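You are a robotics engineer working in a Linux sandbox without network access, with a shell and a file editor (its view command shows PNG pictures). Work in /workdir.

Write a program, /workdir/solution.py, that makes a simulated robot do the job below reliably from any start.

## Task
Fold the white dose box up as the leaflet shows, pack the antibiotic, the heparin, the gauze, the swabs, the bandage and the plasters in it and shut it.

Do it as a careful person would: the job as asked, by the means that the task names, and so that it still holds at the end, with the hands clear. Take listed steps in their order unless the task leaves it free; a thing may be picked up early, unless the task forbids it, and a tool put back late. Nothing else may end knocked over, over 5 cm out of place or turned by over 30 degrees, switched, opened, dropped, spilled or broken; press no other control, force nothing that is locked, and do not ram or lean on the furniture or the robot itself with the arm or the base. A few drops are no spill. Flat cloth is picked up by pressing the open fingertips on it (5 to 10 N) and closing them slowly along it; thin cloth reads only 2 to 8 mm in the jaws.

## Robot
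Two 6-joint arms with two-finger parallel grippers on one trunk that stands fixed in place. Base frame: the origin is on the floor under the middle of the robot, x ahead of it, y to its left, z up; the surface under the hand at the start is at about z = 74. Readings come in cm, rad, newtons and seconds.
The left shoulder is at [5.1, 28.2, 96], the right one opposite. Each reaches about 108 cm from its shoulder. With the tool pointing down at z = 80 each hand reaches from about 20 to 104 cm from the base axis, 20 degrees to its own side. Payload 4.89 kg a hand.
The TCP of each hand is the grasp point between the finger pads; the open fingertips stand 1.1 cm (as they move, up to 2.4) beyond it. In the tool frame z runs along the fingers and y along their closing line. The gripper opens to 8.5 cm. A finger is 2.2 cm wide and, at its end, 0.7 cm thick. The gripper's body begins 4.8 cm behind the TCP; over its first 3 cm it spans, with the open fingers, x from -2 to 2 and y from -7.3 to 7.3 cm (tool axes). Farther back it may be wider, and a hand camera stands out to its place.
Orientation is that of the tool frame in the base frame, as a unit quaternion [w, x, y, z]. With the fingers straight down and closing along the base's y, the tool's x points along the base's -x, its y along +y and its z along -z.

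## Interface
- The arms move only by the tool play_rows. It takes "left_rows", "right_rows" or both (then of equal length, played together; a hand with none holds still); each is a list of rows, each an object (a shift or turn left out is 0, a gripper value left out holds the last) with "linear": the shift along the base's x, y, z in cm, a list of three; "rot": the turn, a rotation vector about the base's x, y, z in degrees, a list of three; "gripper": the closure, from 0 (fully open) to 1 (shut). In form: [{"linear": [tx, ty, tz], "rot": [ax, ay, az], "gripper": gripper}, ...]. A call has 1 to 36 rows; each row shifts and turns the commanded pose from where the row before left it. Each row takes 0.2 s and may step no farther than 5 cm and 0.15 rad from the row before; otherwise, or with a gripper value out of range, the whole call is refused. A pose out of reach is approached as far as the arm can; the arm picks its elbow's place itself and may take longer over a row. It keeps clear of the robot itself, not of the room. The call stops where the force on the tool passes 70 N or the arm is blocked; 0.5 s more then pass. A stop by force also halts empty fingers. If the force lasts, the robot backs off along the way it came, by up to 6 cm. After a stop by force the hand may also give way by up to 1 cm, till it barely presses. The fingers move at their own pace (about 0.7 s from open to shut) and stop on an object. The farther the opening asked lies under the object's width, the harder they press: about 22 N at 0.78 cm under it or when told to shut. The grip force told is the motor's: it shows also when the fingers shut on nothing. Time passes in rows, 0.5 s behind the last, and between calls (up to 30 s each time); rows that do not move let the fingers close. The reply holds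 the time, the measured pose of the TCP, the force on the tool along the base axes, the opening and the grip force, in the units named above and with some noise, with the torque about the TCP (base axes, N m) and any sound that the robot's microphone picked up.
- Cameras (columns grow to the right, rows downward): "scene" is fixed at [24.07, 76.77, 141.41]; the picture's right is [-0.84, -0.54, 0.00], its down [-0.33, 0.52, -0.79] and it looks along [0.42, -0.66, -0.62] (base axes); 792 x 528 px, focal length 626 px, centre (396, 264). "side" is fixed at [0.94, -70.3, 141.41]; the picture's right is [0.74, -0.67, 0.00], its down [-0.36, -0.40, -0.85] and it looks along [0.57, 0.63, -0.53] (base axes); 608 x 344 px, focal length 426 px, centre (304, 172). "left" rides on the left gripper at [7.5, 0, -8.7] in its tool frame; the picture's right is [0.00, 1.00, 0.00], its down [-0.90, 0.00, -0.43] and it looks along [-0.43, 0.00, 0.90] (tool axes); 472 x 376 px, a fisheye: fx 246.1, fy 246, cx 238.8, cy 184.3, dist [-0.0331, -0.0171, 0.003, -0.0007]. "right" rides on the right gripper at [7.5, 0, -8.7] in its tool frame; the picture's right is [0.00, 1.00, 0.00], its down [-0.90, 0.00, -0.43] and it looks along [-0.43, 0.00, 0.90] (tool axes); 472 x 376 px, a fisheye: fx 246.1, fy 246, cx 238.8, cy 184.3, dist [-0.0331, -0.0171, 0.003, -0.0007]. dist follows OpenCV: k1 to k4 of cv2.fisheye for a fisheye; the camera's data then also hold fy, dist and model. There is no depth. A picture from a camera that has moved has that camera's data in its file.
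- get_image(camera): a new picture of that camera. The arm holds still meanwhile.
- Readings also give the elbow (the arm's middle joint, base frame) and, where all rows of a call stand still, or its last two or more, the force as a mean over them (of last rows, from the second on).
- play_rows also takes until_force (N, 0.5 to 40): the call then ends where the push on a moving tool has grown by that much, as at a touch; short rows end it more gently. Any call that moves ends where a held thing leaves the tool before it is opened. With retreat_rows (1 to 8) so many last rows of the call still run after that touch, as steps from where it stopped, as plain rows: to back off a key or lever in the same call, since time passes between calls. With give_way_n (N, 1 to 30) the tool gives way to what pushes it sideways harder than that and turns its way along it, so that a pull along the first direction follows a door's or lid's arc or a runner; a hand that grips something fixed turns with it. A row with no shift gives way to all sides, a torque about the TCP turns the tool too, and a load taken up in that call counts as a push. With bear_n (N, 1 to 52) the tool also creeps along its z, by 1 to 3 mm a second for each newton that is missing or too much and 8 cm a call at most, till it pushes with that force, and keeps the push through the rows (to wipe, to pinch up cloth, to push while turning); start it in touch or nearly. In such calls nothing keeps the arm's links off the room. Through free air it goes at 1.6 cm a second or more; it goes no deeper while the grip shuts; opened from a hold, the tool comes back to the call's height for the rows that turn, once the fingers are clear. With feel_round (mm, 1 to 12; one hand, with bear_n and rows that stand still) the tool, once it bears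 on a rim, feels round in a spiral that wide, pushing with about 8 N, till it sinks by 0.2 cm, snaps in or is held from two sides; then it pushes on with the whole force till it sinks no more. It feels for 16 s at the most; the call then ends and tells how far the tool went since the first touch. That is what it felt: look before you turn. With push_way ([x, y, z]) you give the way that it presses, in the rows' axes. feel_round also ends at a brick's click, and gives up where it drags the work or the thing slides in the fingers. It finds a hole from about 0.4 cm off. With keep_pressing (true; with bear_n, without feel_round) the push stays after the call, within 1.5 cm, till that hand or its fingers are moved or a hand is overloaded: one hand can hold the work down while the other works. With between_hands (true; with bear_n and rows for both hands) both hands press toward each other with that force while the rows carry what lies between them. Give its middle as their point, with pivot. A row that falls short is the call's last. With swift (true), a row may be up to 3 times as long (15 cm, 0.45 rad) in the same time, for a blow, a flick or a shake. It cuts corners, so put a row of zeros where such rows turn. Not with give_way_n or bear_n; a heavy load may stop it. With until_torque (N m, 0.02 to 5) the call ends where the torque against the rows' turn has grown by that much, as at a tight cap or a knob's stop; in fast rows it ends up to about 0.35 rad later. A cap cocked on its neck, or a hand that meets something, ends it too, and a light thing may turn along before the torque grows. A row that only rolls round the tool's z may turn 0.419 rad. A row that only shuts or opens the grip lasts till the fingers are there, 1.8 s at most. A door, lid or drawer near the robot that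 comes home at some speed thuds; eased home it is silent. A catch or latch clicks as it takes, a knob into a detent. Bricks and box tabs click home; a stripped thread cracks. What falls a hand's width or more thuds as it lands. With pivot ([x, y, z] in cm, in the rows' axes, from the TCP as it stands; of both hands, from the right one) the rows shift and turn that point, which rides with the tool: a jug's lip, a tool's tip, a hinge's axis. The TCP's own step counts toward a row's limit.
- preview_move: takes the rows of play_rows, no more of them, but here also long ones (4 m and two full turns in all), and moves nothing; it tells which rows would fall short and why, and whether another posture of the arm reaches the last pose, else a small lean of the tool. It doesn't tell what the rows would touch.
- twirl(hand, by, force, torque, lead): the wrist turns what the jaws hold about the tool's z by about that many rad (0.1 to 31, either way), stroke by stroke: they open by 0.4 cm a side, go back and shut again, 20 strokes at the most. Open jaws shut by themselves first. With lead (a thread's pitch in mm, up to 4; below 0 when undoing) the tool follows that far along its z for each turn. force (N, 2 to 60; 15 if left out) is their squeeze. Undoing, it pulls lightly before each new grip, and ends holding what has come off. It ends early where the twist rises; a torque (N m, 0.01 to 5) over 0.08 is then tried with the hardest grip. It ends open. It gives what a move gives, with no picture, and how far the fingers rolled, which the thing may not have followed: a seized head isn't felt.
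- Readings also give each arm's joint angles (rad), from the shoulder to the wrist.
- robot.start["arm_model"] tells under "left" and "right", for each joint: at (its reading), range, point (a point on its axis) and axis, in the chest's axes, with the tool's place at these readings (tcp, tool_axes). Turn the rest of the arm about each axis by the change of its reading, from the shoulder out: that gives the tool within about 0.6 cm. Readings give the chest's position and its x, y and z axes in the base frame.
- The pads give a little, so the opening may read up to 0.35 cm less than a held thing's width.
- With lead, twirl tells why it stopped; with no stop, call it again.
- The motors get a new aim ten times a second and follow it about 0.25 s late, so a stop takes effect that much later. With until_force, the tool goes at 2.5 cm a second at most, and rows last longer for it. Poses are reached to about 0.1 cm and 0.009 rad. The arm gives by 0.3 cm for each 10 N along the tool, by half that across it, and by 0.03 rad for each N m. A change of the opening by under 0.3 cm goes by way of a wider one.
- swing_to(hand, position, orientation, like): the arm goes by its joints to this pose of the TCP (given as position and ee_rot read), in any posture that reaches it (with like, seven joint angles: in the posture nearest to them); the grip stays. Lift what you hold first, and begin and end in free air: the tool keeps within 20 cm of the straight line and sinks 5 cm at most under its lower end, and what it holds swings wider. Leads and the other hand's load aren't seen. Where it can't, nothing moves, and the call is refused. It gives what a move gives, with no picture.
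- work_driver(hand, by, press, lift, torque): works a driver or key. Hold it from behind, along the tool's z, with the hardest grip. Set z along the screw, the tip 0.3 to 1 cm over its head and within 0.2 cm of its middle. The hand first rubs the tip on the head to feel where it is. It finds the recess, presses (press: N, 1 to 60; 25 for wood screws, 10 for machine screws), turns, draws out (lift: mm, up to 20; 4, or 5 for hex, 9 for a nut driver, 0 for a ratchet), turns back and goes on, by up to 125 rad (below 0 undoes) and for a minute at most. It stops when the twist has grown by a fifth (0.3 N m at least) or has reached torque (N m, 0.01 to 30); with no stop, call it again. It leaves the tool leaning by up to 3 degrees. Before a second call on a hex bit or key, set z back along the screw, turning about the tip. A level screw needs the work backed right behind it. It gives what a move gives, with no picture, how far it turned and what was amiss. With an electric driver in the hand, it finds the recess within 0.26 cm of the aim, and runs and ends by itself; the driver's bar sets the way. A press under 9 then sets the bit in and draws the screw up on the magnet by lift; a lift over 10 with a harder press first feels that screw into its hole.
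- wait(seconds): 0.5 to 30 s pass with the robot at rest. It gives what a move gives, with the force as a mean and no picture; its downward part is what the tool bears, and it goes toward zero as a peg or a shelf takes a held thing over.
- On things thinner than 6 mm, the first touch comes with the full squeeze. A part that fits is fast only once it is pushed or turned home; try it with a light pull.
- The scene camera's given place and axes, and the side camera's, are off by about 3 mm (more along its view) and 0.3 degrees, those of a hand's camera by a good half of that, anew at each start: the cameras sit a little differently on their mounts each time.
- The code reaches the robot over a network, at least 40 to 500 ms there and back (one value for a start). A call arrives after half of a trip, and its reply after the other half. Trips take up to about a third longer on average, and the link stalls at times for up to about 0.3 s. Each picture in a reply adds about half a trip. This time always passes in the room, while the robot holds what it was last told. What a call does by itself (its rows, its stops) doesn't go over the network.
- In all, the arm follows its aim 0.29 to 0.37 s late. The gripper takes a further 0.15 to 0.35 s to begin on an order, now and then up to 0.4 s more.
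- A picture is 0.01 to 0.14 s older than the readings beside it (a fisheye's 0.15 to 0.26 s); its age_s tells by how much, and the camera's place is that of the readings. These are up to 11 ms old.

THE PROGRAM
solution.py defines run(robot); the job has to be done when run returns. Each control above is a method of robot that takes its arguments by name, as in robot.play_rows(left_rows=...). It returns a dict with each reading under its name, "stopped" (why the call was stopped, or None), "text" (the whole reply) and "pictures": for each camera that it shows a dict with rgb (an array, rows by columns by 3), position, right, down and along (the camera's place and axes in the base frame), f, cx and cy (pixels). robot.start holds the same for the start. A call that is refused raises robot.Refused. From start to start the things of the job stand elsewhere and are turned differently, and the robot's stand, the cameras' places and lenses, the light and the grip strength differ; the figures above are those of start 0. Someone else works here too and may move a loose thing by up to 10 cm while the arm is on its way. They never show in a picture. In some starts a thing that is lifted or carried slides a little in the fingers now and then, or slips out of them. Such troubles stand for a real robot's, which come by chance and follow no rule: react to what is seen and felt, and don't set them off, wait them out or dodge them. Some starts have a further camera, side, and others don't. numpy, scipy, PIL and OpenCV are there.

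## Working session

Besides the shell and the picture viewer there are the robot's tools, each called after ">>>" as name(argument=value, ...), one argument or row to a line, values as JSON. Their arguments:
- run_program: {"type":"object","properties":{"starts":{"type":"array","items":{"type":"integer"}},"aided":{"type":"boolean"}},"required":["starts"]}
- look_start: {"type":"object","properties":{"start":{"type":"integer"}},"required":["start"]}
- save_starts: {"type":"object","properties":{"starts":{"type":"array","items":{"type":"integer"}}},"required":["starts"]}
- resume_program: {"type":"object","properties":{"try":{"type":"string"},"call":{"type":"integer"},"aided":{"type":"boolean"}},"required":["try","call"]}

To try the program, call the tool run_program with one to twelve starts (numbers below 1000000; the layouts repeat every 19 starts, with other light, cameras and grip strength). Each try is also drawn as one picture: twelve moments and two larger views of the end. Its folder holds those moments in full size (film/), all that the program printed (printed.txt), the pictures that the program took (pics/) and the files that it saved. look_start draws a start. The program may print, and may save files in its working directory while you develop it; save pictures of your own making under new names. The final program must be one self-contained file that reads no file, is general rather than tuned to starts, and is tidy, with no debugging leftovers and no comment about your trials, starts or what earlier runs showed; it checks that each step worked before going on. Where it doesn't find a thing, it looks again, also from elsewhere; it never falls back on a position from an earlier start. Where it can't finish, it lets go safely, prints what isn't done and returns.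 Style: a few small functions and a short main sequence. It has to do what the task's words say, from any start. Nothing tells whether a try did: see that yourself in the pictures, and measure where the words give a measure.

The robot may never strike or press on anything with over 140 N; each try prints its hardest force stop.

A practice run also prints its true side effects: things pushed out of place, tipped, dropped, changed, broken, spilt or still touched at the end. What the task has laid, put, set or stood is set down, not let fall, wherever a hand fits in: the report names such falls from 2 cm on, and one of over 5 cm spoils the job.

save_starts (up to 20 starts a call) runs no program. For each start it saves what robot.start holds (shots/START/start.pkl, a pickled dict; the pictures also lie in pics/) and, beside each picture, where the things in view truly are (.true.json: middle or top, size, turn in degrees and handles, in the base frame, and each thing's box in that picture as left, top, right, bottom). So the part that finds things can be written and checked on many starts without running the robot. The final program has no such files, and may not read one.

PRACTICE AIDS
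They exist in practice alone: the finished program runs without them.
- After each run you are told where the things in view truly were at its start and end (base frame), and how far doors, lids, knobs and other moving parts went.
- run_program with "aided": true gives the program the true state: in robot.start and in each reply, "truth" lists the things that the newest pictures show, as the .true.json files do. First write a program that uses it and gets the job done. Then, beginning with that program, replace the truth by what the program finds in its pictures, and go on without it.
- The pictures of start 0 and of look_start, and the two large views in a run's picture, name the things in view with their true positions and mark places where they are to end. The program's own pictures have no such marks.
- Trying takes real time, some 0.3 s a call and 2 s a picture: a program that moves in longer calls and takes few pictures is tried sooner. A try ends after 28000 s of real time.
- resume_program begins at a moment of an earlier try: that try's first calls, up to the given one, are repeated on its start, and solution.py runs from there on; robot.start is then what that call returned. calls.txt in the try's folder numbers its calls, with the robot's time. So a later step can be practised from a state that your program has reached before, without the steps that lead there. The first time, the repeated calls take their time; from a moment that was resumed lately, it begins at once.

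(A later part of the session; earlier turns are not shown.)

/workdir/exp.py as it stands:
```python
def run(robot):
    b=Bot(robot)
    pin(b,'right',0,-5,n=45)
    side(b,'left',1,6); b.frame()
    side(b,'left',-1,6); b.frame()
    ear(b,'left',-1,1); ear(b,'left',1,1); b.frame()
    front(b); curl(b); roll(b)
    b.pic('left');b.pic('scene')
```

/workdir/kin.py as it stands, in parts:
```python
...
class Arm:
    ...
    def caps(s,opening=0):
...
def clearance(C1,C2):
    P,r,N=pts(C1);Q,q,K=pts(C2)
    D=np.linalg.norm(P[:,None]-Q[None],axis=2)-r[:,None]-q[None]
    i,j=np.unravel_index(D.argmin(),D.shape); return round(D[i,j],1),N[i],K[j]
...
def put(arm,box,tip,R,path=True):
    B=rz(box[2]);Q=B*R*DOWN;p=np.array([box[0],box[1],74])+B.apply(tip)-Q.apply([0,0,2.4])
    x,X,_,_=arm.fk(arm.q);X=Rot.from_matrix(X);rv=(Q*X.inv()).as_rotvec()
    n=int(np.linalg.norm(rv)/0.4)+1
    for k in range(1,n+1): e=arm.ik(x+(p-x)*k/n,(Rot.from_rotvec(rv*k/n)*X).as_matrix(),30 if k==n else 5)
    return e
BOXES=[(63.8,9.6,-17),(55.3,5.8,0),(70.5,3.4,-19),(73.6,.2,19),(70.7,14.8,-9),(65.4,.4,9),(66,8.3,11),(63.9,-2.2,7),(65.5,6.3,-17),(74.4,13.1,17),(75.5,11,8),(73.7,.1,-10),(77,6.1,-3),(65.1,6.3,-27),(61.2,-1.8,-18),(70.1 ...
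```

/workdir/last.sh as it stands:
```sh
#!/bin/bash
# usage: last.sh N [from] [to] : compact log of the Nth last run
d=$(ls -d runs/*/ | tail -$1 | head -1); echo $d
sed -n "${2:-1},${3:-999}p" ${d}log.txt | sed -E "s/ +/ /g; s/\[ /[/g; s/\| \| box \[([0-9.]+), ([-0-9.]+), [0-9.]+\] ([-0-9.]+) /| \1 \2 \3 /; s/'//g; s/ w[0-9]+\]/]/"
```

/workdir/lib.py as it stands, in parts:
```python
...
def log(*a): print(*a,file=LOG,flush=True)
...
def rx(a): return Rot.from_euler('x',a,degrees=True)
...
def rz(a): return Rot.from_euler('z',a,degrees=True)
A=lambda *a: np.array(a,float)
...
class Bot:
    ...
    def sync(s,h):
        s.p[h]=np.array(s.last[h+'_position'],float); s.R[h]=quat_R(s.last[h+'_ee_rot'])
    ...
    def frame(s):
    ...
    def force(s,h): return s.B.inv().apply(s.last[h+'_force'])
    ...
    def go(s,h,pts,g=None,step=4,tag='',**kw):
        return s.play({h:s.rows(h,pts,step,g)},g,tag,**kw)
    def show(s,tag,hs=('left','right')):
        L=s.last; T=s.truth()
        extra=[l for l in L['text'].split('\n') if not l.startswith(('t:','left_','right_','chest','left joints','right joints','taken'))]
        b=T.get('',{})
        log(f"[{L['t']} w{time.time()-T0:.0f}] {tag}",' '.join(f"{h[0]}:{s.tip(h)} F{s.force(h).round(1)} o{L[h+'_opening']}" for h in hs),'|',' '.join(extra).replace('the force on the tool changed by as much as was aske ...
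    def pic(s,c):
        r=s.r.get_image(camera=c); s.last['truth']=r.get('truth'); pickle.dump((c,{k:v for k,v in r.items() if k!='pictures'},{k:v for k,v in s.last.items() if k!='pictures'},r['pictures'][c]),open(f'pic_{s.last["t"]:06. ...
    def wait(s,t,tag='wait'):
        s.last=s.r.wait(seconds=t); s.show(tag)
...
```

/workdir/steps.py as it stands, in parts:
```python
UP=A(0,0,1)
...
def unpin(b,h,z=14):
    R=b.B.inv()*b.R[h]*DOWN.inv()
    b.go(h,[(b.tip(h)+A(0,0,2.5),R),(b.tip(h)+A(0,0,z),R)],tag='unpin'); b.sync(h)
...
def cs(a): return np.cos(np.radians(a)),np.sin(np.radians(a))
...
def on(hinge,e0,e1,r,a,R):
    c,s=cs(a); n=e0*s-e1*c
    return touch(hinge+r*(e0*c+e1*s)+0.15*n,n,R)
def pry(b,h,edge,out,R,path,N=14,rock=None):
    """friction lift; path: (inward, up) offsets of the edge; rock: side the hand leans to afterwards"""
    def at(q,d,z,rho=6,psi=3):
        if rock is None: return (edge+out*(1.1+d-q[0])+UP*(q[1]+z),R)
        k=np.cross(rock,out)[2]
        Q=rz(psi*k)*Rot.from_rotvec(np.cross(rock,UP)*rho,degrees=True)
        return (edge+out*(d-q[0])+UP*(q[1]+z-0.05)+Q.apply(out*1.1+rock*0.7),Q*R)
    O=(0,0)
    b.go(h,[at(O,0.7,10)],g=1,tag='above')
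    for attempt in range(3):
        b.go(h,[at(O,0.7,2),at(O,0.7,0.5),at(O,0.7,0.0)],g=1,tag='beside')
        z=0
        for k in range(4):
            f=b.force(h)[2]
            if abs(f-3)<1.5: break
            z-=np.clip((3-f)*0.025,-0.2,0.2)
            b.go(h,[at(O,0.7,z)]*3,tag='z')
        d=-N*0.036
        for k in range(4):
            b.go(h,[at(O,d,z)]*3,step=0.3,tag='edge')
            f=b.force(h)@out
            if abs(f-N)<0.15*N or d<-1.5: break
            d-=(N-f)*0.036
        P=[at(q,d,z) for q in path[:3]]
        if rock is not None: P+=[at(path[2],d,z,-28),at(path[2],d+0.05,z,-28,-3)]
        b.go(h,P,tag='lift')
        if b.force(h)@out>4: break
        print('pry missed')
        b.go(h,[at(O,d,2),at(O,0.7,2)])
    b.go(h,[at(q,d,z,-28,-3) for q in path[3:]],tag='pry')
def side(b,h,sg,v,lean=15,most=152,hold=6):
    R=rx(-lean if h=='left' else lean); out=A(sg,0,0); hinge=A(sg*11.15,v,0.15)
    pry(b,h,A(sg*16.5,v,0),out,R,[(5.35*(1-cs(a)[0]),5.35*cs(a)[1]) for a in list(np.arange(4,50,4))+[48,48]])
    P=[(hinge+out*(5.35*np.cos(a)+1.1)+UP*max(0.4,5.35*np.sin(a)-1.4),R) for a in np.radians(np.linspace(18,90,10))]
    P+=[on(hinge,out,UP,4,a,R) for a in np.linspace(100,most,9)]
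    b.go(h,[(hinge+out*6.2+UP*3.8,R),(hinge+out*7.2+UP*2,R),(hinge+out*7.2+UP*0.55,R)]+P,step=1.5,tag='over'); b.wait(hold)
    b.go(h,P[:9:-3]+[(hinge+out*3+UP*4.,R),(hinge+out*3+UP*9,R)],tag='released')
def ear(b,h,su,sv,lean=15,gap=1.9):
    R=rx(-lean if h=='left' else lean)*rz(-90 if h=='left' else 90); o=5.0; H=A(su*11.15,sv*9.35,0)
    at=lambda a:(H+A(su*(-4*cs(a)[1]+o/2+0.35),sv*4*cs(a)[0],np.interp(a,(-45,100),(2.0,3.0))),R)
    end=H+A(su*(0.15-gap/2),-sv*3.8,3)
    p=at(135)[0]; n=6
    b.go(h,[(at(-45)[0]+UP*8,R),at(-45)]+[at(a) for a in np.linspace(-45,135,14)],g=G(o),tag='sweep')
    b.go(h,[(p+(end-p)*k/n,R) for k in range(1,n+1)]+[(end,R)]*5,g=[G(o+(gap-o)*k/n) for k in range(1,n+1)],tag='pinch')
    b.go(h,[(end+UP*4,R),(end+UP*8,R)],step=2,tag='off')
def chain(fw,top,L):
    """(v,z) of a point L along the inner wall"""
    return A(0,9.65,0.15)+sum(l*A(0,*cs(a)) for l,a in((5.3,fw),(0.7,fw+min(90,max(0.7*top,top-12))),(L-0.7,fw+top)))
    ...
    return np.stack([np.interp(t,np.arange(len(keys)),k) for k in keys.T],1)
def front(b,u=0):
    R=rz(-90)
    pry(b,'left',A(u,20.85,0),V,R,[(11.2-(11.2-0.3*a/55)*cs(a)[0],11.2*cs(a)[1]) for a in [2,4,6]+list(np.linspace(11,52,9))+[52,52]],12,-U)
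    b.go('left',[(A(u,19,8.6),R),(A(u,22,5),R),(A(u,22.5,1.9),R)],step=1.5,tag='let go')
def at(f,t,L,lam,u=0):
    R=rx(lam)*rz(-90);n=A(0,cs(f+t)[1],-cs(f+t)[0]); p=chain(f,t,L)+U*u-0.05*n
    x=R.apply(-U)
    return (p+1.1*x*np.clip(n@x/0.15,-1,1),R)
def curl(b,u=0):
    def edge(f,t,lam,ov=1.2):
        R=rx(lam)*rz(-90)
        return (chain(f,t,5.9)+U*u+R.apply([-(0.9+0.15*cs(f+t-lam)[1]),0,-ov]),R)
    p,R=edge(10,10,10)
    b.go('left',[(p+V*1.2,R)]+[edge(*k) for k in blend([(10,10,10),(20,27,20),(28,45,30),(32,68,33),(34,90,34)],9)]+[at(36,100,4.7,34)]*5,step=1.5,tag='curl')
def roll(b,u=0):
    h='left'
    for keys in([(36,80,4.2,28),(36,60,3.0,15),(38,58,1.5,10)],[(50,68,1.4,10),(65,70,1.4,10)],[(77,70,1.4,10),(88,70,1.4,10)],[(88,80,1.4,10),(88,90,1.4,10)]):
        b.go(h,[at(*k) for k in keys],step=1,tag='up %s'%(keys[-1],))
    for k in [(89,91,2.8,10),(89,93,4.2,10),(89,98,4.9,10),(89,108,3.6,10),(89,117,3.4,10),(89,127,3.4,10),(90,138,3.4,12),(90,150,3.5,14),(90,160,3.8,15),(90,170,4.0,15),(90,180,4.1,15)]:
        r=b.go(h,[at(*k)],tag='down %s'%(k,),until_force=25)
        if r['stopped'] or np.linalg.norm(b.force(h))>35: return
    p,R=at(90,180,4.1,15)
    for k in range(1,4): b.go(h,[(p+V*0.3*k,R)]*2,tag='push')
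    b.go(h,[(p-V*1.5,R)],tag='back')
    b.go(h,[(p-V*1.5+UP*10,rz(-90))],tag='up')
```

```bash
cd /workdir; python3 - <<'E'
s=open('steps.py').read()
s=s.replace("""    pry(b,h,A(sg*16.5,v,0),out,R,[(5.35*(1-cs(a)[0]),5.35*cs(a)[1]) for a in list(np.arange(4,50,4))+[48,48]])""",
"""    pry(b,h,A(sg*16.5,v,0),out,rz(0),[(5.35-(5.35-0.2*a/48)*cs(a)[0],5.35*cs(a)[1]) for a in [3,6,9]+list(np.arange(16,50,8))+[48,48]],12,V if h=='left' else -V)
    assert b.force(h)@out>1.5,'lost'""")
i=s.index('def roll(')
s=s[:i]+'''def raise_front(b,u=0):
    h='left'; R=rx(-20)*rz(-90)
    def apex(f,ov):
        return (chain(f,0,0.7)*0+A(u,9.65,0.15)+5.3*A(0,*cs(f))+R.apply([0,0,0])+rx(-20).apply(A(0,1.25,-ov)),R)
    b.go(h,[at(30,80,5,30),(A(u,19,7),rz(-90)),(A(u,20,3),R),(A(u,18,0.8),R)],step=2,tag='back off')
    b.go(h,[apex(11,0.2),apex(20,0.6),apex(30,1.0),apex(40,1.0),apex(50,1.0)],step=1,tag='apex50')
    b.go(h,[apex(60,1.0),apex(70,1.0),apex(80,1.0),apex(88,1.0),apex(88,1.0)],step=1,tag='apex88')
def roll(b,u=0):
    h='left'
    b.go(h,[at(88,55,0.1,-20),at(88,56,0.7,-10),at(88,57,1.5,0)],step=1,tag='over apex')
    b.go(h,[at(88,58,3,5),at(88,60,4.7,10)],step=1,tag='out')
    for k in [(88,75,4.7,10),(88,90,4.7,10),(89,100,4.7,10),(89,110,4.0,10),(89,120,3.6,10),(89,130,3.4,10),(90,140,3.4,12),(90,150,3.5,14),(90,160,3.8,15),(90,170,4.0,15),(90,180,4.1,15)]:
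        r=b.go(h,[at(*k)],tag='down %s'%(k,),until_force=25)
        if r['stopped'] or np.linalg.norm(b.force(h))>35: return
    p,R=at(90,180,4.1,15)
    for k in range(1,4): b.go(h,[(p+V*0.3*k,R)]*2,tag='push')
    b.go(h,[(p-V*1.5,R)],tag='back')
    b.go(h,[(p-V*1.5+UP*10,rz(-90))],tag='up')
'''
open('steps.py','w').write(s)
open('exp.py','w').write('''def run(robot):
    b=Bot(robot)
    side(b,'left',-1,6); b.frame()
    ear(b,'left',-1,1); ear(b,'left',1,1); b.frame()
    front(b); curl(b); raise_front(b); roll(b)
    b.pic('left');b.pic('scene')
''')
E
cat lib.py steps.py exp.py > solution.py; sed -n 9,13p runs/021_start0/calls.txt | cut -c1-150
```

```text
9 24.6 s play_rows
10 31.2 s wait
11 33.3 s play_rows
12 36.9 s play_rows
13 38.5 s play_rows
```

>>> resume_program(
  try="021_start0",
  call=11,
  aided=true,
)

```text
start 0: the program ran to its end; ended at 144 s after 53 calls; force stops 1, the hardest at 70 N; side effects: dose box is still touched; picture: runs/022_start0/film.png
truly, at the start (base frame, cm): white dose box middle [63.8, 9.6, 74.1], turned 163.0 degrees; antibiotic middle [55.8, 41.5, 75.1], turned 90.0 degrees; white dose box inside top [63.8, 9.4, 74.3], turned 163.0 degrees; heparin middle [88.8, 38.4, 75.0], turned -105.0 degrees; gauze middle [65.1, 38.9, 75.0], turned -122.0 degrees; swabs middle [77.2, -33.1, 75.1], turned 83.0 degrees; bandage middle [56.0, -33.6, 75.2], turned -12.0 degrees; plasters middle [64.1, -50.2, 74.9], turned -92.0 degrees; white dose box right front ear middle [54.3, 25.4, 74.1], turned to -0.0 degrees (shut 90.0, open 0.0); white dose box wall top middle [68.4, 24.2, 74.1], turned to -0.0 degrees (shut 90.0, open 0.0); white dose box front wall middle [67.5, 21.3, 74.1], turned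 to -0.0 degrees (shut 90.0, open 0.0); white dose box inner wall middle [69.3, 27.0, 74.1], turned to -0.0 degrees (shut 90.0, open 0.0); white dose box lid middle [56.6, -13.5, 74.1], turned to 0.0 degrees (shut 90.0, open 0.0); white dose box lid flap middle [53.2, -24.3, 74.1], turned to 0.0 degrees (shut 90.0, open 0.0); white dose box right lid wing middle [44.3, -10.0, 74.1], turned to 0.0 degrees (shut 90.0, open 0.0); white dose box right side middle [50.7, 13.7, 74.1], turned to 0.0 degrees (shut 90.0, open 0.0)
truly, at the end (base frame, cm): white dose box middle [65.1, 11.5, 74.1], turned 161.0 degrees; antibiotic middle [55.8, 41.5, 75.1], turned 90.0 degrees; white dose box inside top [65.1, 11.3, 74.3], turned 161.0 degrees; heparin middle [88.8, 38.4, 75.0], turned -105.0 degrees; gauze middle [65.1, 38.9, 75.0], turned -122.0 degrees; swabs middle [77.2, -33.1, 75.1], turned 83.0 degrees; bandage middle [56.0, -33.6, 75.2], turned -12.0 degrees; plasters middle [64.1, -50.2, 74.9], turned -92.0 degrees; white dose box back wall middle [61.2, -0.2, 74.1], turned to 0.0 degrees (shut 90.0, open 0.0); white dose box inner wall middle [68.6, 21.8, 80.5], turned to 33.3 degrees (shut 90.0, open 0.0); white dose box left back ear middle [72.3, -3.8, 76.8], turned to -4.2 degrees (shut 90.0, open 0.0); white dose box wall top middle [69.3, 23.8, 78.6], turned to 57.3 degrees (shut 90.0, open 0.0); white dose box front wall middle [68.8, 22.3, 76.2], turned to 50.1 degrees (shut 90.0, open 0.0); white dose box left side middle [76.0, 7.8, 76.8], turned to 83.6 degrees (shut 90.0, open 0.0); white dose box right back ear middle [48.2, 4.2, 74.8], turned to 0.3 degrees (shut 90.0, open 0.0); white dose box left front ear middle [76.2, 17.7, 77.1], turned to 88.5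 degrees (shut 90.0, open 0.0)
truly, parts that move: white dose box right front ear turns from 90 (shut) to 0 (open) degrees: -0 at the start, -0 to -0 on the way, -0 at the end; white dose box wall top turns from 90 (shut) to 0 (open) degrees: -0 at the start, -0 to 98.3 on the way, 57.3 at the end; white dose box front wall turns from 90 (shut) to 0 (open) degrees: -0 at the start, -0 to 91.7 on the way, 50.1 at the end; white dose box inner wall turns from 90 (shut) to 0 (open) degrees: -0 at the start, -0.4 to 62.3 on the way, 33.3 at the end; white dose box lid turns from 90 (shut) to 0 (open) degrees: 0 at the start, -0.4 to 0 on the way, -0.4 at the end; white dose box lid flap turns from 90 (shut) to 0 (open) degrees: 0 at the start, 0 to 0 on the way, 0 at the end; white dose box right lid wing turns from 90 (shut) to 0 (open) degrees: 0 at the start, 0 to 0 on the way, 0 at the end; white dose box right side turns from 90 (shut) to 0 (open) degrees: 0 at the start, 0 to 38.3 on the way, 14.3 at the end
```

```bash
cd /workdir; ./last.sh 1 | cut -c1-230
```

```text
runs/022_start0/
[35.9] above l:[-18.66 6.47 10.08] F[-0.2 0.7 0.2] o0.03 | 63.9 9.6 163.0 0 {lbe: -4.2, ls: 83.4}
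[37.5] beside l:[-18.47 6.51 0.07] F[0.4 0.2 0. ] o0.03 | 63.9 9.6 163.0 0 {lbe: -4.2, ls: 83.4}
[39.0] z l:[-18.45 6.46 0.02] F[0.1 -0.5 0.6] o0.03 | 63.9 9.6 163.0 0 {lbe: -4.2, ls: 83.4}
[40.4] z l:[-18.45 6.46 0.02] F[0.3 -1.1 0.6] o0.03 | 63.9 9.6 163.0 0 {lbe: -4.2, ls: 83.4}
[41.8] z l:[-18.45 6.47 0.02] F[-1.4 -1.5 4. ] o0.03 | 63.9 9.6 163.0 0 {lbe: -4.2, ls: 83.4}
[43.9] edge l:[-17.48 6.55 0.01] F[-6.8 -0.1 5.2] o0.03 | 63.9 9.6 163.0 0 {lbe: -4.2, ls: 83.4}
[45.3] edge l:[-17.45 6.56 0.02] F[-9.6 0.7 5.3] o0.03 | 63.9 9.6 163.0 0 {lbe: -4.2, ls: 83.4}
[46.7] edge l:[-17.43 6.54 0.04] F[-12.9 2.9 8.1] o0.03 | 63.9 9.6 163.0 0 {lbe: -4.2, ls: 83.4}
[49.6] lift l:[-17.18 6.47 0.19] F[-7.7 -0.8 0.4] o0.03 | 64.1 9.5 162.0 0 {rs: 2.5, lbe: -4.2, ls: 83.3}
[51.8] pry l:[-15.5 6.68 3.37] F[-16.5 3.3 5.9] o0.03 | 64.5 9.4 161.0 0 {rs: 38.3, lbe: -4.2, ls: 83.3}
[57.5] over l:[-8.77 5.37 2.29] F[0.9 -0.1 0.1] o0.03 | 64.5 9.4 161.0 0 {rs: 14.3, lbe: -4.2, ls: 83.3}
[64.1] wait l:[-8.77 5.38 2.3 ] F[0.3 -1.2 0.4] o0.03 r:[0.7 -4.94 0.39] F[5.6 -3.2 43.7] o0.0 | 64.5 9.4 161.0 0 {rs: 14.3, lbe: -4.2, ls: 83.3}
[66.3] released l:[-14.21 5.75 9.08] F[0.2 -0.2 -0.6] o0.03 | 64.5 9.4 161.0 0 {rs: 14.3, lbe: -4.2, ls: 83.3}
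[72.7] sweep l:[-11.18 6.34 3.14] F[-0.3 -0.7 0.8] o5.01 | 64.5 9.4 161.0 0 {rs: 14.3, lbe: -4.2, ls: 83.3}
[75.8] pinch l:[-10.42 5.39 3.09] F[0.6 0. -0.1] o1.91 | 64.5 9.4 161.0 0 {rs: 14.3, lbe: -4.2, ls: 83.3}
[77.4] off l:[-10.48 5.42 11.05] F[-0.2 0.5 0.3] o1.91 | 64.5 9.4 161.0 0 {lbe: -4.2, ls: 83.3, rs: 14.3}
[82.9] sweep l:[11.05 6.38 3.14] F[-1.1 0.9 0.1] o5.04 | 64.4 9.4 161.0 0 {lfe: 143.7, ls: 82.6, lbe: -4.2, rs: 14.3}
[85.9] pinch l:[10.33 5.41 3.18] F[0.2 0.8 1. ] o1.93 | 64.4 9.4 161.0 0 {lfe: 161.6, ls: 89.2, lbe: -4.2, rs: 14.3}
[87.5] off l:[10.27 5.31 11.24] F[0.2 -0.5 0.8] o1.92 | 64.4 9.4 161.0 0 {lfe: 88.6, ls: 83.6, lbe: -4.2, rs: 14.3}
[89.6] above l:[-0.71 22.49 10.25] F[0. 0. 0.4] o0.02 | 64.4 9.4 161.0 0 {lbe: -4.2, ls: 83.6, rs: 14.3}
[91.2] beside l:[-0.63 22.51 0.4 ] F[-0. -0.9 1.1] o0.02 | 64.4 9.4 161.0 0 {lbe: -4.2, ls: 83.6, rs: 14.3}
[92.6] z l:[-0.61 22.58 0.28] F[-0.3 0.1 0.1] o0.02 | 64.4 9.4 161.0 0 {lbe: -4.2, ls: 83.6, rs: 14.3}
[94.0] z l:[-0.64 22.55 0.17] F[-0.1 0.1 -0.3] o0.02 | 64.4 9.4 161.0 0 {lbe: -4.2, ls: 83.6, rs: 14.3}
[95.5] z l:[-0.63 22.49 0.08] F[-1. 0.3 -0.5] o0.02 | 64.4 9.4 161.0 0 {lbe: -4.2, ls: 83.6, rs: 14.3}
[96.9] z l:[-0.57 22.5 0.02] F[-1. 0.7 3. ] o0.02 | 64.4 9.4 161.0 0 {lbe: -4.2, ls: 83.6, rs: 14.3}
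[98.9] edge l:[-0.6 21.88 0.02] F[-2. 11.1 3.2] o0.02 | 64.4 9.4 161.0 0 {lbe: -4.2, ls: 83.6, lfe: 88.5}
[101.6] lift l:[-0.59 21.78 0.79] F[1.5 13.6 0.1] o0.02 | 64.4 9.4 161.0 0 {iw: 2.0, wt: 2.3, fw: 1.5, lbe: -4.2, ls: 83.6, rs: 14.3}
[104.7] pry l:[-0.63 16.9 8.46] F[-0.6 4. 1.8] o0.02 | 64.4 9.4 161.0 0 {iw: 13.7, wt: 30.8, fw: 31.8, lbe: -4.2, ls: 83.6, lfe: 88.5}
[107.7] let go l:[0. 22.29 2.1 ] F[0.3 0.4 -0.3] o0.02 | 64.4 9.4 161.0 0 {wt: 10.6, fw: 9.0, lbe: -4.2, ls: 83.6, rs: 14.3}
[112.5] curl l:[-0.07 11.36 7.49] F[0. 3.4 1.1] o0.02 | 64.4 9.4 161.0 0 {iw: 11.0, wt: 91.8, fw: 33.4, lfe: 88.5, lbe: -4.2, ls: 83.6}
[115.5] back off l:[-0.08 17.69 0.96] F[-0.2 -0.5 -0.1] o0.02 | 64.4 9.4 161.0 0 {iw: 1.3, wt: 46.8, fw: 14.3, lfe: 88.5, lbe: -4.2, ls: 83.6}
[117.8] apex50 l:[-0.05 13.95 2.97] F[0.8 5.7 0.9] o0.02 | 64.4 9.4 161.0 0 {wt: 47.1, iw: 1.3, fw: 49.2, lfe: 88.5, lbe: -4.2, ls: 83.6}
[119.6] apex88 l:[-0.06 10.64 4.21] F[1.9 5.4 -2.3] o0.02 | 64.4 9.4 161.0 0 {wt: 46.6, fw: 91.7, iw: 1.3, lfe: 104.4, lbe: -4.2, ls: 83.4}
[121.7] over apex l:[-0.1 9.58 6.64] F[0.2 2.3 1.5] o0.02 | 64.4 9.4 161.0 0 {iw: 1.2, wt: 48.4, fw: 89.8, lfe: 93.8, lbe: -4.2, ls: 83.4}
[123.3] out l:[-0.05 6.8 8.44] F[-0.1 1. 1. ] o0.02 | 64.4 9.4 161.0 0 {iw: 2.8, wt: 60.1, fw: 85.7, lfe: 90.2, lbe: -4.2, ls: 83.6}
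[124.6] down (88, 75, 4.7, 10) l:[-0.06 6.24 7.43] F[1.1 1. 2.9] o0.02 | 64.4 9.4 161.0 0 {iw: 7.8, wt: 68.0, fw: 86.1, lfe: 91.8, lbe: -4.2, ls: 83.9}
[125.9] down (88, 90, 4.7, 10) l:[-0.03 6.05 6.22] F[-1.2 -0.1 3.3] o0.02 | 64.4 9.4 161.0 0 {iw: 7.9, wt: 82.7, fw: 85.3, lfe: 90.8, lbe: -4.2, ls: 87.2}
[127.4] down (89, 100, 4.7, 10) l:[-0.02 5.23 5.23] F[1.3 3. 4. ] o0.02 | 64.4 9.4 161.0 0 {iw: 11.1, wt: 85.1, fw: 90.7, lfe: 97.8, lbe: -4.2, ls: 89.0}
[128.5] down (89, 110, 4.0, 10) l:[0.05 4.86 4.79] F[0.2 2.6 7.5] o0.02 | 64.4 9.4 161.0 0 {iw: 14.0, wt: 87.0, fw: 90.8, lfe: 97.5, lbe: -4.2, ls: 89.5}
[129.6] down (89, 120, 3.6, 10) l:[0.01 5.11 4.26] F[0.8 -5. 4.1] o0.02 | 64.4 9.4 161.0 0 {iw: 12.9, wt: 98.0, fw: 89.1, lfe: 92.7, ls: 91.0, lbe: -4.2}
[130.7] down (89, 130, 3.4, 10) l:[0.02 5.37 4.01] F[-0.1 -7.1 4.3] o0.02 | 64.4 9.4 161.0 0 {iw: 19.5, wt: 98.3, fw: 88.7, lfe: 91.5, ls: 91.0, lbe: -4.2}
[131.7] down (90, 140, 3.4, 12) l:[0.05 5.72 3.5 ] F[0.3 -6.4 5.5] o0.02 | 64.4 9.4 161.0 0 {iw: 30.8, wt: 98.3, fw: 88.2, lfe: 90.2, ls: 91.0, lbe: -4.2}
[132.7] down (90, 150, 3.5, 14) l:[0.05 6.04 3.07] F[1.1 -6.5 5.2] o0.02 | 64.4 9.4 161.0 0 {iw: 41.1, wt: 98.0, fw: 88.4, lfe: 89.5, ls: 91.0, lbe: -4.2}
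[133.8] down (90, 160, 3.8, 15) l:[0.05 6.53 2.65] F[2. -4.8 5.8] o0.02 | 64.4 9.4 161.0 0 {iw: 53.1, wt: 98.3, fw: 88.7, lfe: 89.6, lbe: -4.2, ls: 91.0}
[134.9] down (90, 170, 4.0, 15) l:[0.04 6.86 2.42] F[-0.6 -8.9 7.9] o0.02 | 64.4 9.4 161.0 0 {iw: 61.0, wt: 98.3, fw: 88.9, lfe: 89.6, lbe: -4.2, ls: 91.0}
[135.9] down (90, 180, 4.1, 15) l:[0.04 6.88 2.44] F[-2.6 -19.4 12.3] o0.02 | 64.4 9.4 161.0 0 {iw: 61.2, wt: 98.2, fw: 88.8, lfe: 89.6, lbe: -4.2, ls: 91.0}
[137.2] push l:[0.05 6.99 2.42] F[-1.9 -22. 10.9] o0.02 | 64.4 9.5 161.0 0 {iw: 61.6, wt: 97.9, fw: 88.8, lfe: 89.6, lbe: -4.2, ls: 91.0}
[138.3] push l:[0.1 7.09 2.49] F[-0.7 -4.4 3.3] o0.02 | stops so far: 1, the hardest at 70 N stopped in row 2 (left hand): the force on the tool passed its limit at 70 N (the readings are from after the stop); the co | box [64.5, 
[139.6] push l:[0.04 8.77 1.73] F[0.4 -4.6 4.9] o0.02 | stops so far: 1, the hardest at 70 N | box [65.1, 11.5, 74.1] 161.0 0 {iw: 62.3, wt: 97.3, fw: 88.9, lfe: 89.6, lbe: -4.2, ls: 90.9}
[141.5] back l:[0.07 6.46 1.65] F[0.2 -0.3 0.4] o0.02 | stops so far: 1, the hardest at 70 N | box [65.1, 11.5, 74.1] 161.0 0 {iw: 33.3, fw: 50.2, wt: 57.4, lfe: 88.6, ls: 83.6, lbe: -4.2}
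[143.0] up l:[-0.16 6.31 11.59] F[-0.5 -0.2 0.2] o0.02 | stops so far: 1, the hardest at 70 N | box [65.1, 11.5, 74.1] 161.0 0 {iw: 33.3, lbe: -4.2, wt: 57.3, fw: 50.1, ls: 83.6, lfe: 88.5}
```

```bash
cd /workdir
python3 - <<'E'
s=open('steps.py').read()
i=s.index('def side(');j=s.index('def ear(')
s=s[:i]+'''def side(b,h,sg,v,most=148,hold=5):
    R=rx(-28 if h=='left' else 28); out=A(sg,0,0); hinge=A(sg*11.15,v,0.15)
    path=[(5.35*(1-cs(a)[0])-0.22*a/48,5.35*cs(a)[1]+e) for a,e in [(3,.1),(6,.2),(9,.2)]+[(a,.4) for a in np.arange(14,50,5)]]
    pry(b,h,A(sg*16.5,v,0),out,rz(0),path,12,V if h=='left' else -V)
    assert b.force(h)@out>1.5,'lost'
    P=[(hinge+out*(5.35*cs(a)[0]+1.1)+UP*z,R) for a,z in((58,3.8),(68,3.8),(79,3.9),(90,4))]
    P+=[on(hinge,out,UP,4,a,R) for a in np.linspace(100,most,9)]
    b.go(h,P,step=1.5,tag='over'); b.wait(hold)
    b.go(h,P[:3:-3]+[(hinge+out*3+UP*4.,R),(hinge+out*3+UP*9,R)],tag='released')
'''+s[j:]
i=s.index('def roll(')
s=s[:i]+'''def roll(b,u=0):
    h='left'
    b.go(h,[at(*k) for k in[(88,55,0.1,-20),(88,56,0.7,-10),(88,57,1.5,0),(88,58,3,5),(88,60,4.7,10)]],step=1,tag='out')
    for keys in [[(88,75,4.7,10),(88,90,4.7,10)],[(89,100,4.7,10),(89,110,4.0,10),(89,120,3.8,10)],[(89,130,4.0,10),(90,140,4.4,12),(90,150,4.8,14)]]:
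        r=b.go(h,[at(*k) for k in keys],tag='down %s'%(keys[-1],),until_force=25)
        if r['stopped'] or np.linalg.norm(b.force(h))>35: return
    p,R=at(90,150,4.8,14)
    for k in (0.7,1.3,1.7,2.0,2.3):
        r=b.go(h,[(p+V*k,R)]*2,tag='push',until_force=15)
        if r['stopped'] or 'click' in r['text'] or np.linalg.norm(b.force(h))>25: break
    b.go(h,[(p-V*0.5,R)],tag='back')
    b.go(h,[(p-V*0.5+UP*10,rz(-90))],tag='up')
'''
open('steps.py','w').write(s)
E
cat lib.py steps.py exp.py > solution.py
```

```text
(no output)
```

>>> resume_program(
  try="021_start0",
  call=11,
  aided=true,
)

```text
start 0: the program crashed; ended at 52 s after 10 calls; force stops 0; side effects: dose box is still touched; picture: runs/023_start0/film.png
truly, at the start (base frame, cm): white dose box middle [63.8, 9.6, 74.1], turned 163.0 degrees; antibiotic middle [55.8, 41.5, 75.1], turned 90.0 degrees; white dose box inside top [63.8, 9.4, 74.3], turned 163.0 degrees; heparin middle [88.8, 38.4, 75.0], turned -105.0 degrees; gauze middle [65.1, 38.9, 75.0], turned -122.0 degrees; swabs middle [77.2, -33.1, 75.1], turned 83.0 degrees; bandage middle [56.0, -33.6, 75.2], turned -12.0 degrees; plasters middle [64.1, -50.2, 74.9], turned -92.0 degrees; white dose box right front ear middle [54.3, 25.4, 74.1], turned to -0.0 degrees (shut 90.0, open 0.0); white dose box wall top middle [68.4, 24.2, 74.1], turned to -0.0 degrees (shut 90.0, open 0.0); white dose box front wall middle [67.5, 21.3, 74.1], turned to -0.0 degrees (shut 90.0, open 0.0); white dose box inner wall middle [69.3, 27.0, 74.1], turned to -0.0 degrees (shut 90.0, open 0.0); white dose box lid middle [56.6, -13.5, 74.1], turned to 0.0 degrees (shut 90.0, open 0.0); white dose box lid flap middle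 [53.2, -24.3, 74.1], turned to 0.0 degrees (shut 90.0, open 0.0); white dose box right lid wing middle [44.3, -10.0, 74.1], turned to 0.0 degrees (shut 90.0, open 0.0); white dose box right side middle [50.7, 13.7, 74.1], turned to 0.0 degrees (shut 90.0, open 0.0)
truly, at the end (base frame, cm): white dose box middle [64.2, 9.6, 74.1], turned 162.0 degrees; antibiotic middle [55.8, 41.5, 75.1], turned 90.0 degrees; white dose box inside top [64.1, 9.4, 74.3], turned 162.0 degrees; heparin middle [88.8, 38.4, 75.0], turned -105.0 degrees; gauze middle [65.1, 38.9, 75.0], turned -122.0 degrees; swabs middle [77.2, -33.1, 75.1], turned 83.0 degrees; bandage middle [56.0, -33.6, 75.2], turned -12.0 degrees; plasters middle [64.1, -50.2, 74.9], turned -92.0 degrees; white dose box back wall middle [60.4, -2.2, 74.2], turned to 0.3 degrees (shut 90.0, open 0.0); white dose box right front ear middle [54.8, 25.4, 74.5], turned to -0.0 degrees (shut 90.0, open 0.0); white dose box right side middle [51.0, 13.8, 74.5], turned to 7.1 degrees (shut 90.0, open 0.0); white dose box left back ear middle [71.5, -5.7, 76.7], turned to -4.2 degrees (shut 90.0, open 0.0); white dose box left side middle [75.1, 6.1, 76.8], turned to 83.3 degrees (shut 90.0, open 0.0); white dose box right back ear middle [47.3, 2.1, 74.5], turned to 0.3 degrees (shut 90.0, open 0.0); white dose box front wall middle [67.9, 21.3, 74.2], turned to 0.1 degrees (shut 90.0, open 0.0); white dose box lid middle [56.8, -13.4, 74.2], turned to -0.4 degrees (shut 90.0, open 0.0)
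truly, parts that move: white dose box right front ear turns from 90 (shut) to 0 (open) degrees: -0 at the start, -0 to -0 on the way, -0 at the end; white dose box wall top turns from 90 (shut) to 0 (open) degrees: -0 at the start, -0 to -0 on the way, -0 at the end; white dose box front wall turns from 90 (shut) to 0 (open) degrees: -0 at the start, -0 to 0.1 on the way, 0.1 at the end; white dose box inner wall turns from 90 (shut) to 0 (open) degrees: -0 at the start, -0 to -0 on the way, -0 at the end; white dose box lid turns from 90 (shut) to 0 (open) degrees: 0 at the start, -0.4 to 0 on the way, -0.4 at the end; white dose box lid flap turns from 90 (shut) to 0 (open) degrees: 0 at the start, 0 to 0 on the way, 0 at the end; white dose box right lid wing turns from 90 (shut) to 0 (open) degrees: 0 at the start, 0 to 0 on the way, 0 at the end; white dose box right side turns from 90 (shut) to 0 (open) degrees: 0 at the start, 0 to 7.1 on the way, 7.1 at the end
Traceback (most recent call last):
  File "solution.py", line 185, in run
    side(b,'left',-1,6); b.frame()
    ~~~~^^^^^^^^^^^^^^^
  File "solution.py", line 131, in side
    assert b.force(h)@out>1.5,'lost'
           ^^^^^^^^^^^^^^^^^^
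AssertionError: lost
```

```bash
cd /workdir; ./last.sh 1 | cut -c1-210 | grep -v -E "\] (z|above|beside|off) "
```

```text
runs/023_start0/
[43.9] edge l:[-17.48 6.55 0.01] F[-6.8 -0.1 5.2] o0.03 | 63.9 9.6 163.0 0 {lbe: -4.2, ls: 83.4}
[45.3] edge l:[-17.45 6.56 0.02] F[-9.6 0.7 5.3] o0.03 | 63.9 9.6 163.0 0 {lbe: -4.2, ls: 83.4}
[46.7] edge l:[-17.43 6.54 0.04] F[-12.9 2.9 8.1] o0.03 | 63.9 9.6 163.0 0 {lbe: -4.2, ls: 83.4}
[49.4] lift l:[-17.24 6.45 0.34] F[-7.1 -0.4 -0.5] o0.03 | 64.1 9.6 162.0 0 {rs: 2.7, lbe: -4.2, ls: 83.3}
[51.8] pry l:[-15.39 6.52 3.8 ] F[-0.6 -0.6 -0.3] o0.03 | 64.2 9.6 162.0 0 {rs: 7.1, lbe: -4.2, ls: 83.3}
```

```bash
cd /workdir
cat > /tmp/k1.py <<'E'
import sys; sys.path.insert(0,'/workdir')
from kin import *
A=lambda *a:np.array(a,float)
print(Arm('right').lim.round(2).tolist(), Arm('right').q0)
for name,pin,lean,tip,Rs in [('far pin0,-1',A(0,-1,0),35,A(17.6,2,0),[rx(6),rx(-28)]),('far pin-5,-1',A(-5,-1,0),35,A(17.6,1,0),[rx(6)]),('far over',A(0,-1,0),35,A(8.8,1,2.5),[rx(-28)]),('near pin0,-1',A(0,-1,0),35,A(-17.6,2,0),[rx(6),rx(-28)]),('near over',A(0,-1,0),35,A(-8.8,1,2.5),[rx(-28)])]:
    print(name)
    for R in Rs:
        out=[]
        for bx in BOXES:
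            L,Rr=Arm('left'),Arm('right')
            e2=put(Rr,bx,pin,rx(lean)); e1=put(L,bx,tip,R)
            c=clearance(L.caps(),Rr.caps())[0]
            out.append(f"{c:.0f}"+('!' if max(e1,e2)>0.1 else ''))
        print('  ',' '.join(out))
E
python3 /tmp/k1.py
```

```text
[[-2.97, 2.97], [-1.66, 1.95], [0.03, 2.86], [-1.15, 4.76], [-2.97, 2.97], [-3.05, 3.05]] [0.23073 0.07348 1.65754 1.73102 1.5708  0.23091]
far pin0,-1
   7 7 6! 7 7 7 7 7 7 7 7 0! -0! 7 7 7 7 7 6!
   10 10 10 10 10 10 10 10 10 10 10 10! 10 10 10 10 10 10 10
far pin-5,-1
   10 10 8! 8! 10 10 10 10 10 10 10 2! 2! 10 10 10 10 10 9!
far over
   6 6 6 6 6 6 6 6 6 6 6 6 6 6 6 6 6 6 6
near pin0,-1
   7 7 7 7 7 7 7 7 7 7 7 7 7 7 7 7 7 7 7
   10 10 10 10 10 10 10 10 10 10 10 10 10 10 10 10 10 10 10
near over
   6 6 6 6 6 6 6 6 6 6 6 6 6 6 6 6 6 6 6
```

```bash
cd /workdir; python3 - <<'E'
s=open('steps.py').read()
i=s.index('def pry(');j=s.index('def ear(')
s=s[:i]+'''NP=10
def pry(b,h,edge,out,R,path,rock,N=None):
    """friction lift; path: (inward, up) offsets of the edge; rock: side the hand leans to afterwards"""
    N=N or NP; k=np.cross(rock,out)[2]
    def pose(p,rho=6,psi=3):
        Q=rz(psi*k)*Rot.from_rotvec(np.cross(rock,UP)*rho,degrees=True)
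        return (p+Q.apply(out*1.1+rock*0.7),Q*R)
    p0=edge+out*0.9
    b.go(h,[pose(p0+UP*10),pose(p0+UP*2),pose(p0+UP*0.4)],g=1,tag='beside')
    nominal=b.p[h].copy(),b.R[h]
    b.last=b.r.play_rows(**{h+'_rows':[{}]*5},bear_n=3,push_way=[0,0,-1]); b.show('down',[h])
    b.p[h],b.R[h]=nominal; p0=p0+UP*0.4
    P=[p0-out*q[0]+UP*q[1] for q in path]
    P=[pose(p0)]*8+[pose(p) for p in P[:3]]+[pose(P[2],-28),pose(P[2],-28,-3)]+[pose(p,-28,-3) for p in P[3:]]
    b.go(h,P,tag='pry',bear_n=N,push_way=[float(x) for x in b.B.apply(-out)])
    log(b.last['text'][:0])
    b.p[h]=b.p[h]-np.array(b.last[h+'_force'])*0.02
def side(b,h,sg,v,most=148,hold=5):
    R=rx(-28 if h=='left' else 28); out=A(sg,0,0); hinge=A(sg*11.15,v,0.15)
    path=[(5.35*(1-cs(a)[0]),5.35*cs(a)[1]+e) for a,e in [(3,.1),(6,.2),(9,.2)]+[(a,.4) for a in np.arange(13,46,4)]]
    pry(b,h,A(sg*16.5,v,0),out,rz(0),path,V if h=='left' else -V)
    assert b.force(h)@out>1.5,'lost'
    P=[(hinge+out*(5.35*cs(a)[0]+1.1)+UP*z,R) for a,z in((60,3.6),(70,3.7),(80,3.9),(90,4))]
    P+=[on(hinge,out,UP,4,a,R) for a in np.linspace(100,most,9)]
    b.go(h,P,step=1.5,tag='over'); b.wait(hold)
    b.go(h,P[:3:-3]+[(hinge+out*3+UP*4.,R),(hinge+out*3+UP*9,R)],tag='released'); b.sync(h)
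'''+s[j:]
i=s.index('def front(');j=s.index('def at(')
s=s[:i]+'''def front(b,u=0):
    R=rz(-90)
    pry(b,'left',A(u,20.85,0),V,R,[(11.2-(11.2-0.3*a/55)*cs(a)[0],11.2*cs(a)[1]) for a in [2,4,6]+list(np.linspace(10,48,10))],-U,7)
    b.go('left',[(A(u,19,8.6),R),(A(u,22,5),R),(A(u,22.5,1.9),R)],step=1.5,tag='let go'); b.sync('left')
'''+s[j:]
open('steps.py','w').write(s)
open('exp.py','w').write('''def run(robot):
    global NP
    b=Bot(robot)
    NP={64:10,55:8,66:12}.get(round(b.o[0]),10); log(NP)
    pin(b,'right',0,-1,n=45)
    side(b,'left',1,2); b.frame()
    side(b,'left',-1,2); b.frame()
    unpin(b,'right',3); pin(b,'right',0,-5,n=45)
    ear(b,'left',-1,1); ear(b,'left',1,1); b.frame()
    front(b); curl(b); raise_front(b); roll(b)
    b.pic('left');b.pic('scene')
''')
E
cat lib.py steps.py exp.py > solution.py
```

```text
(no output)
```

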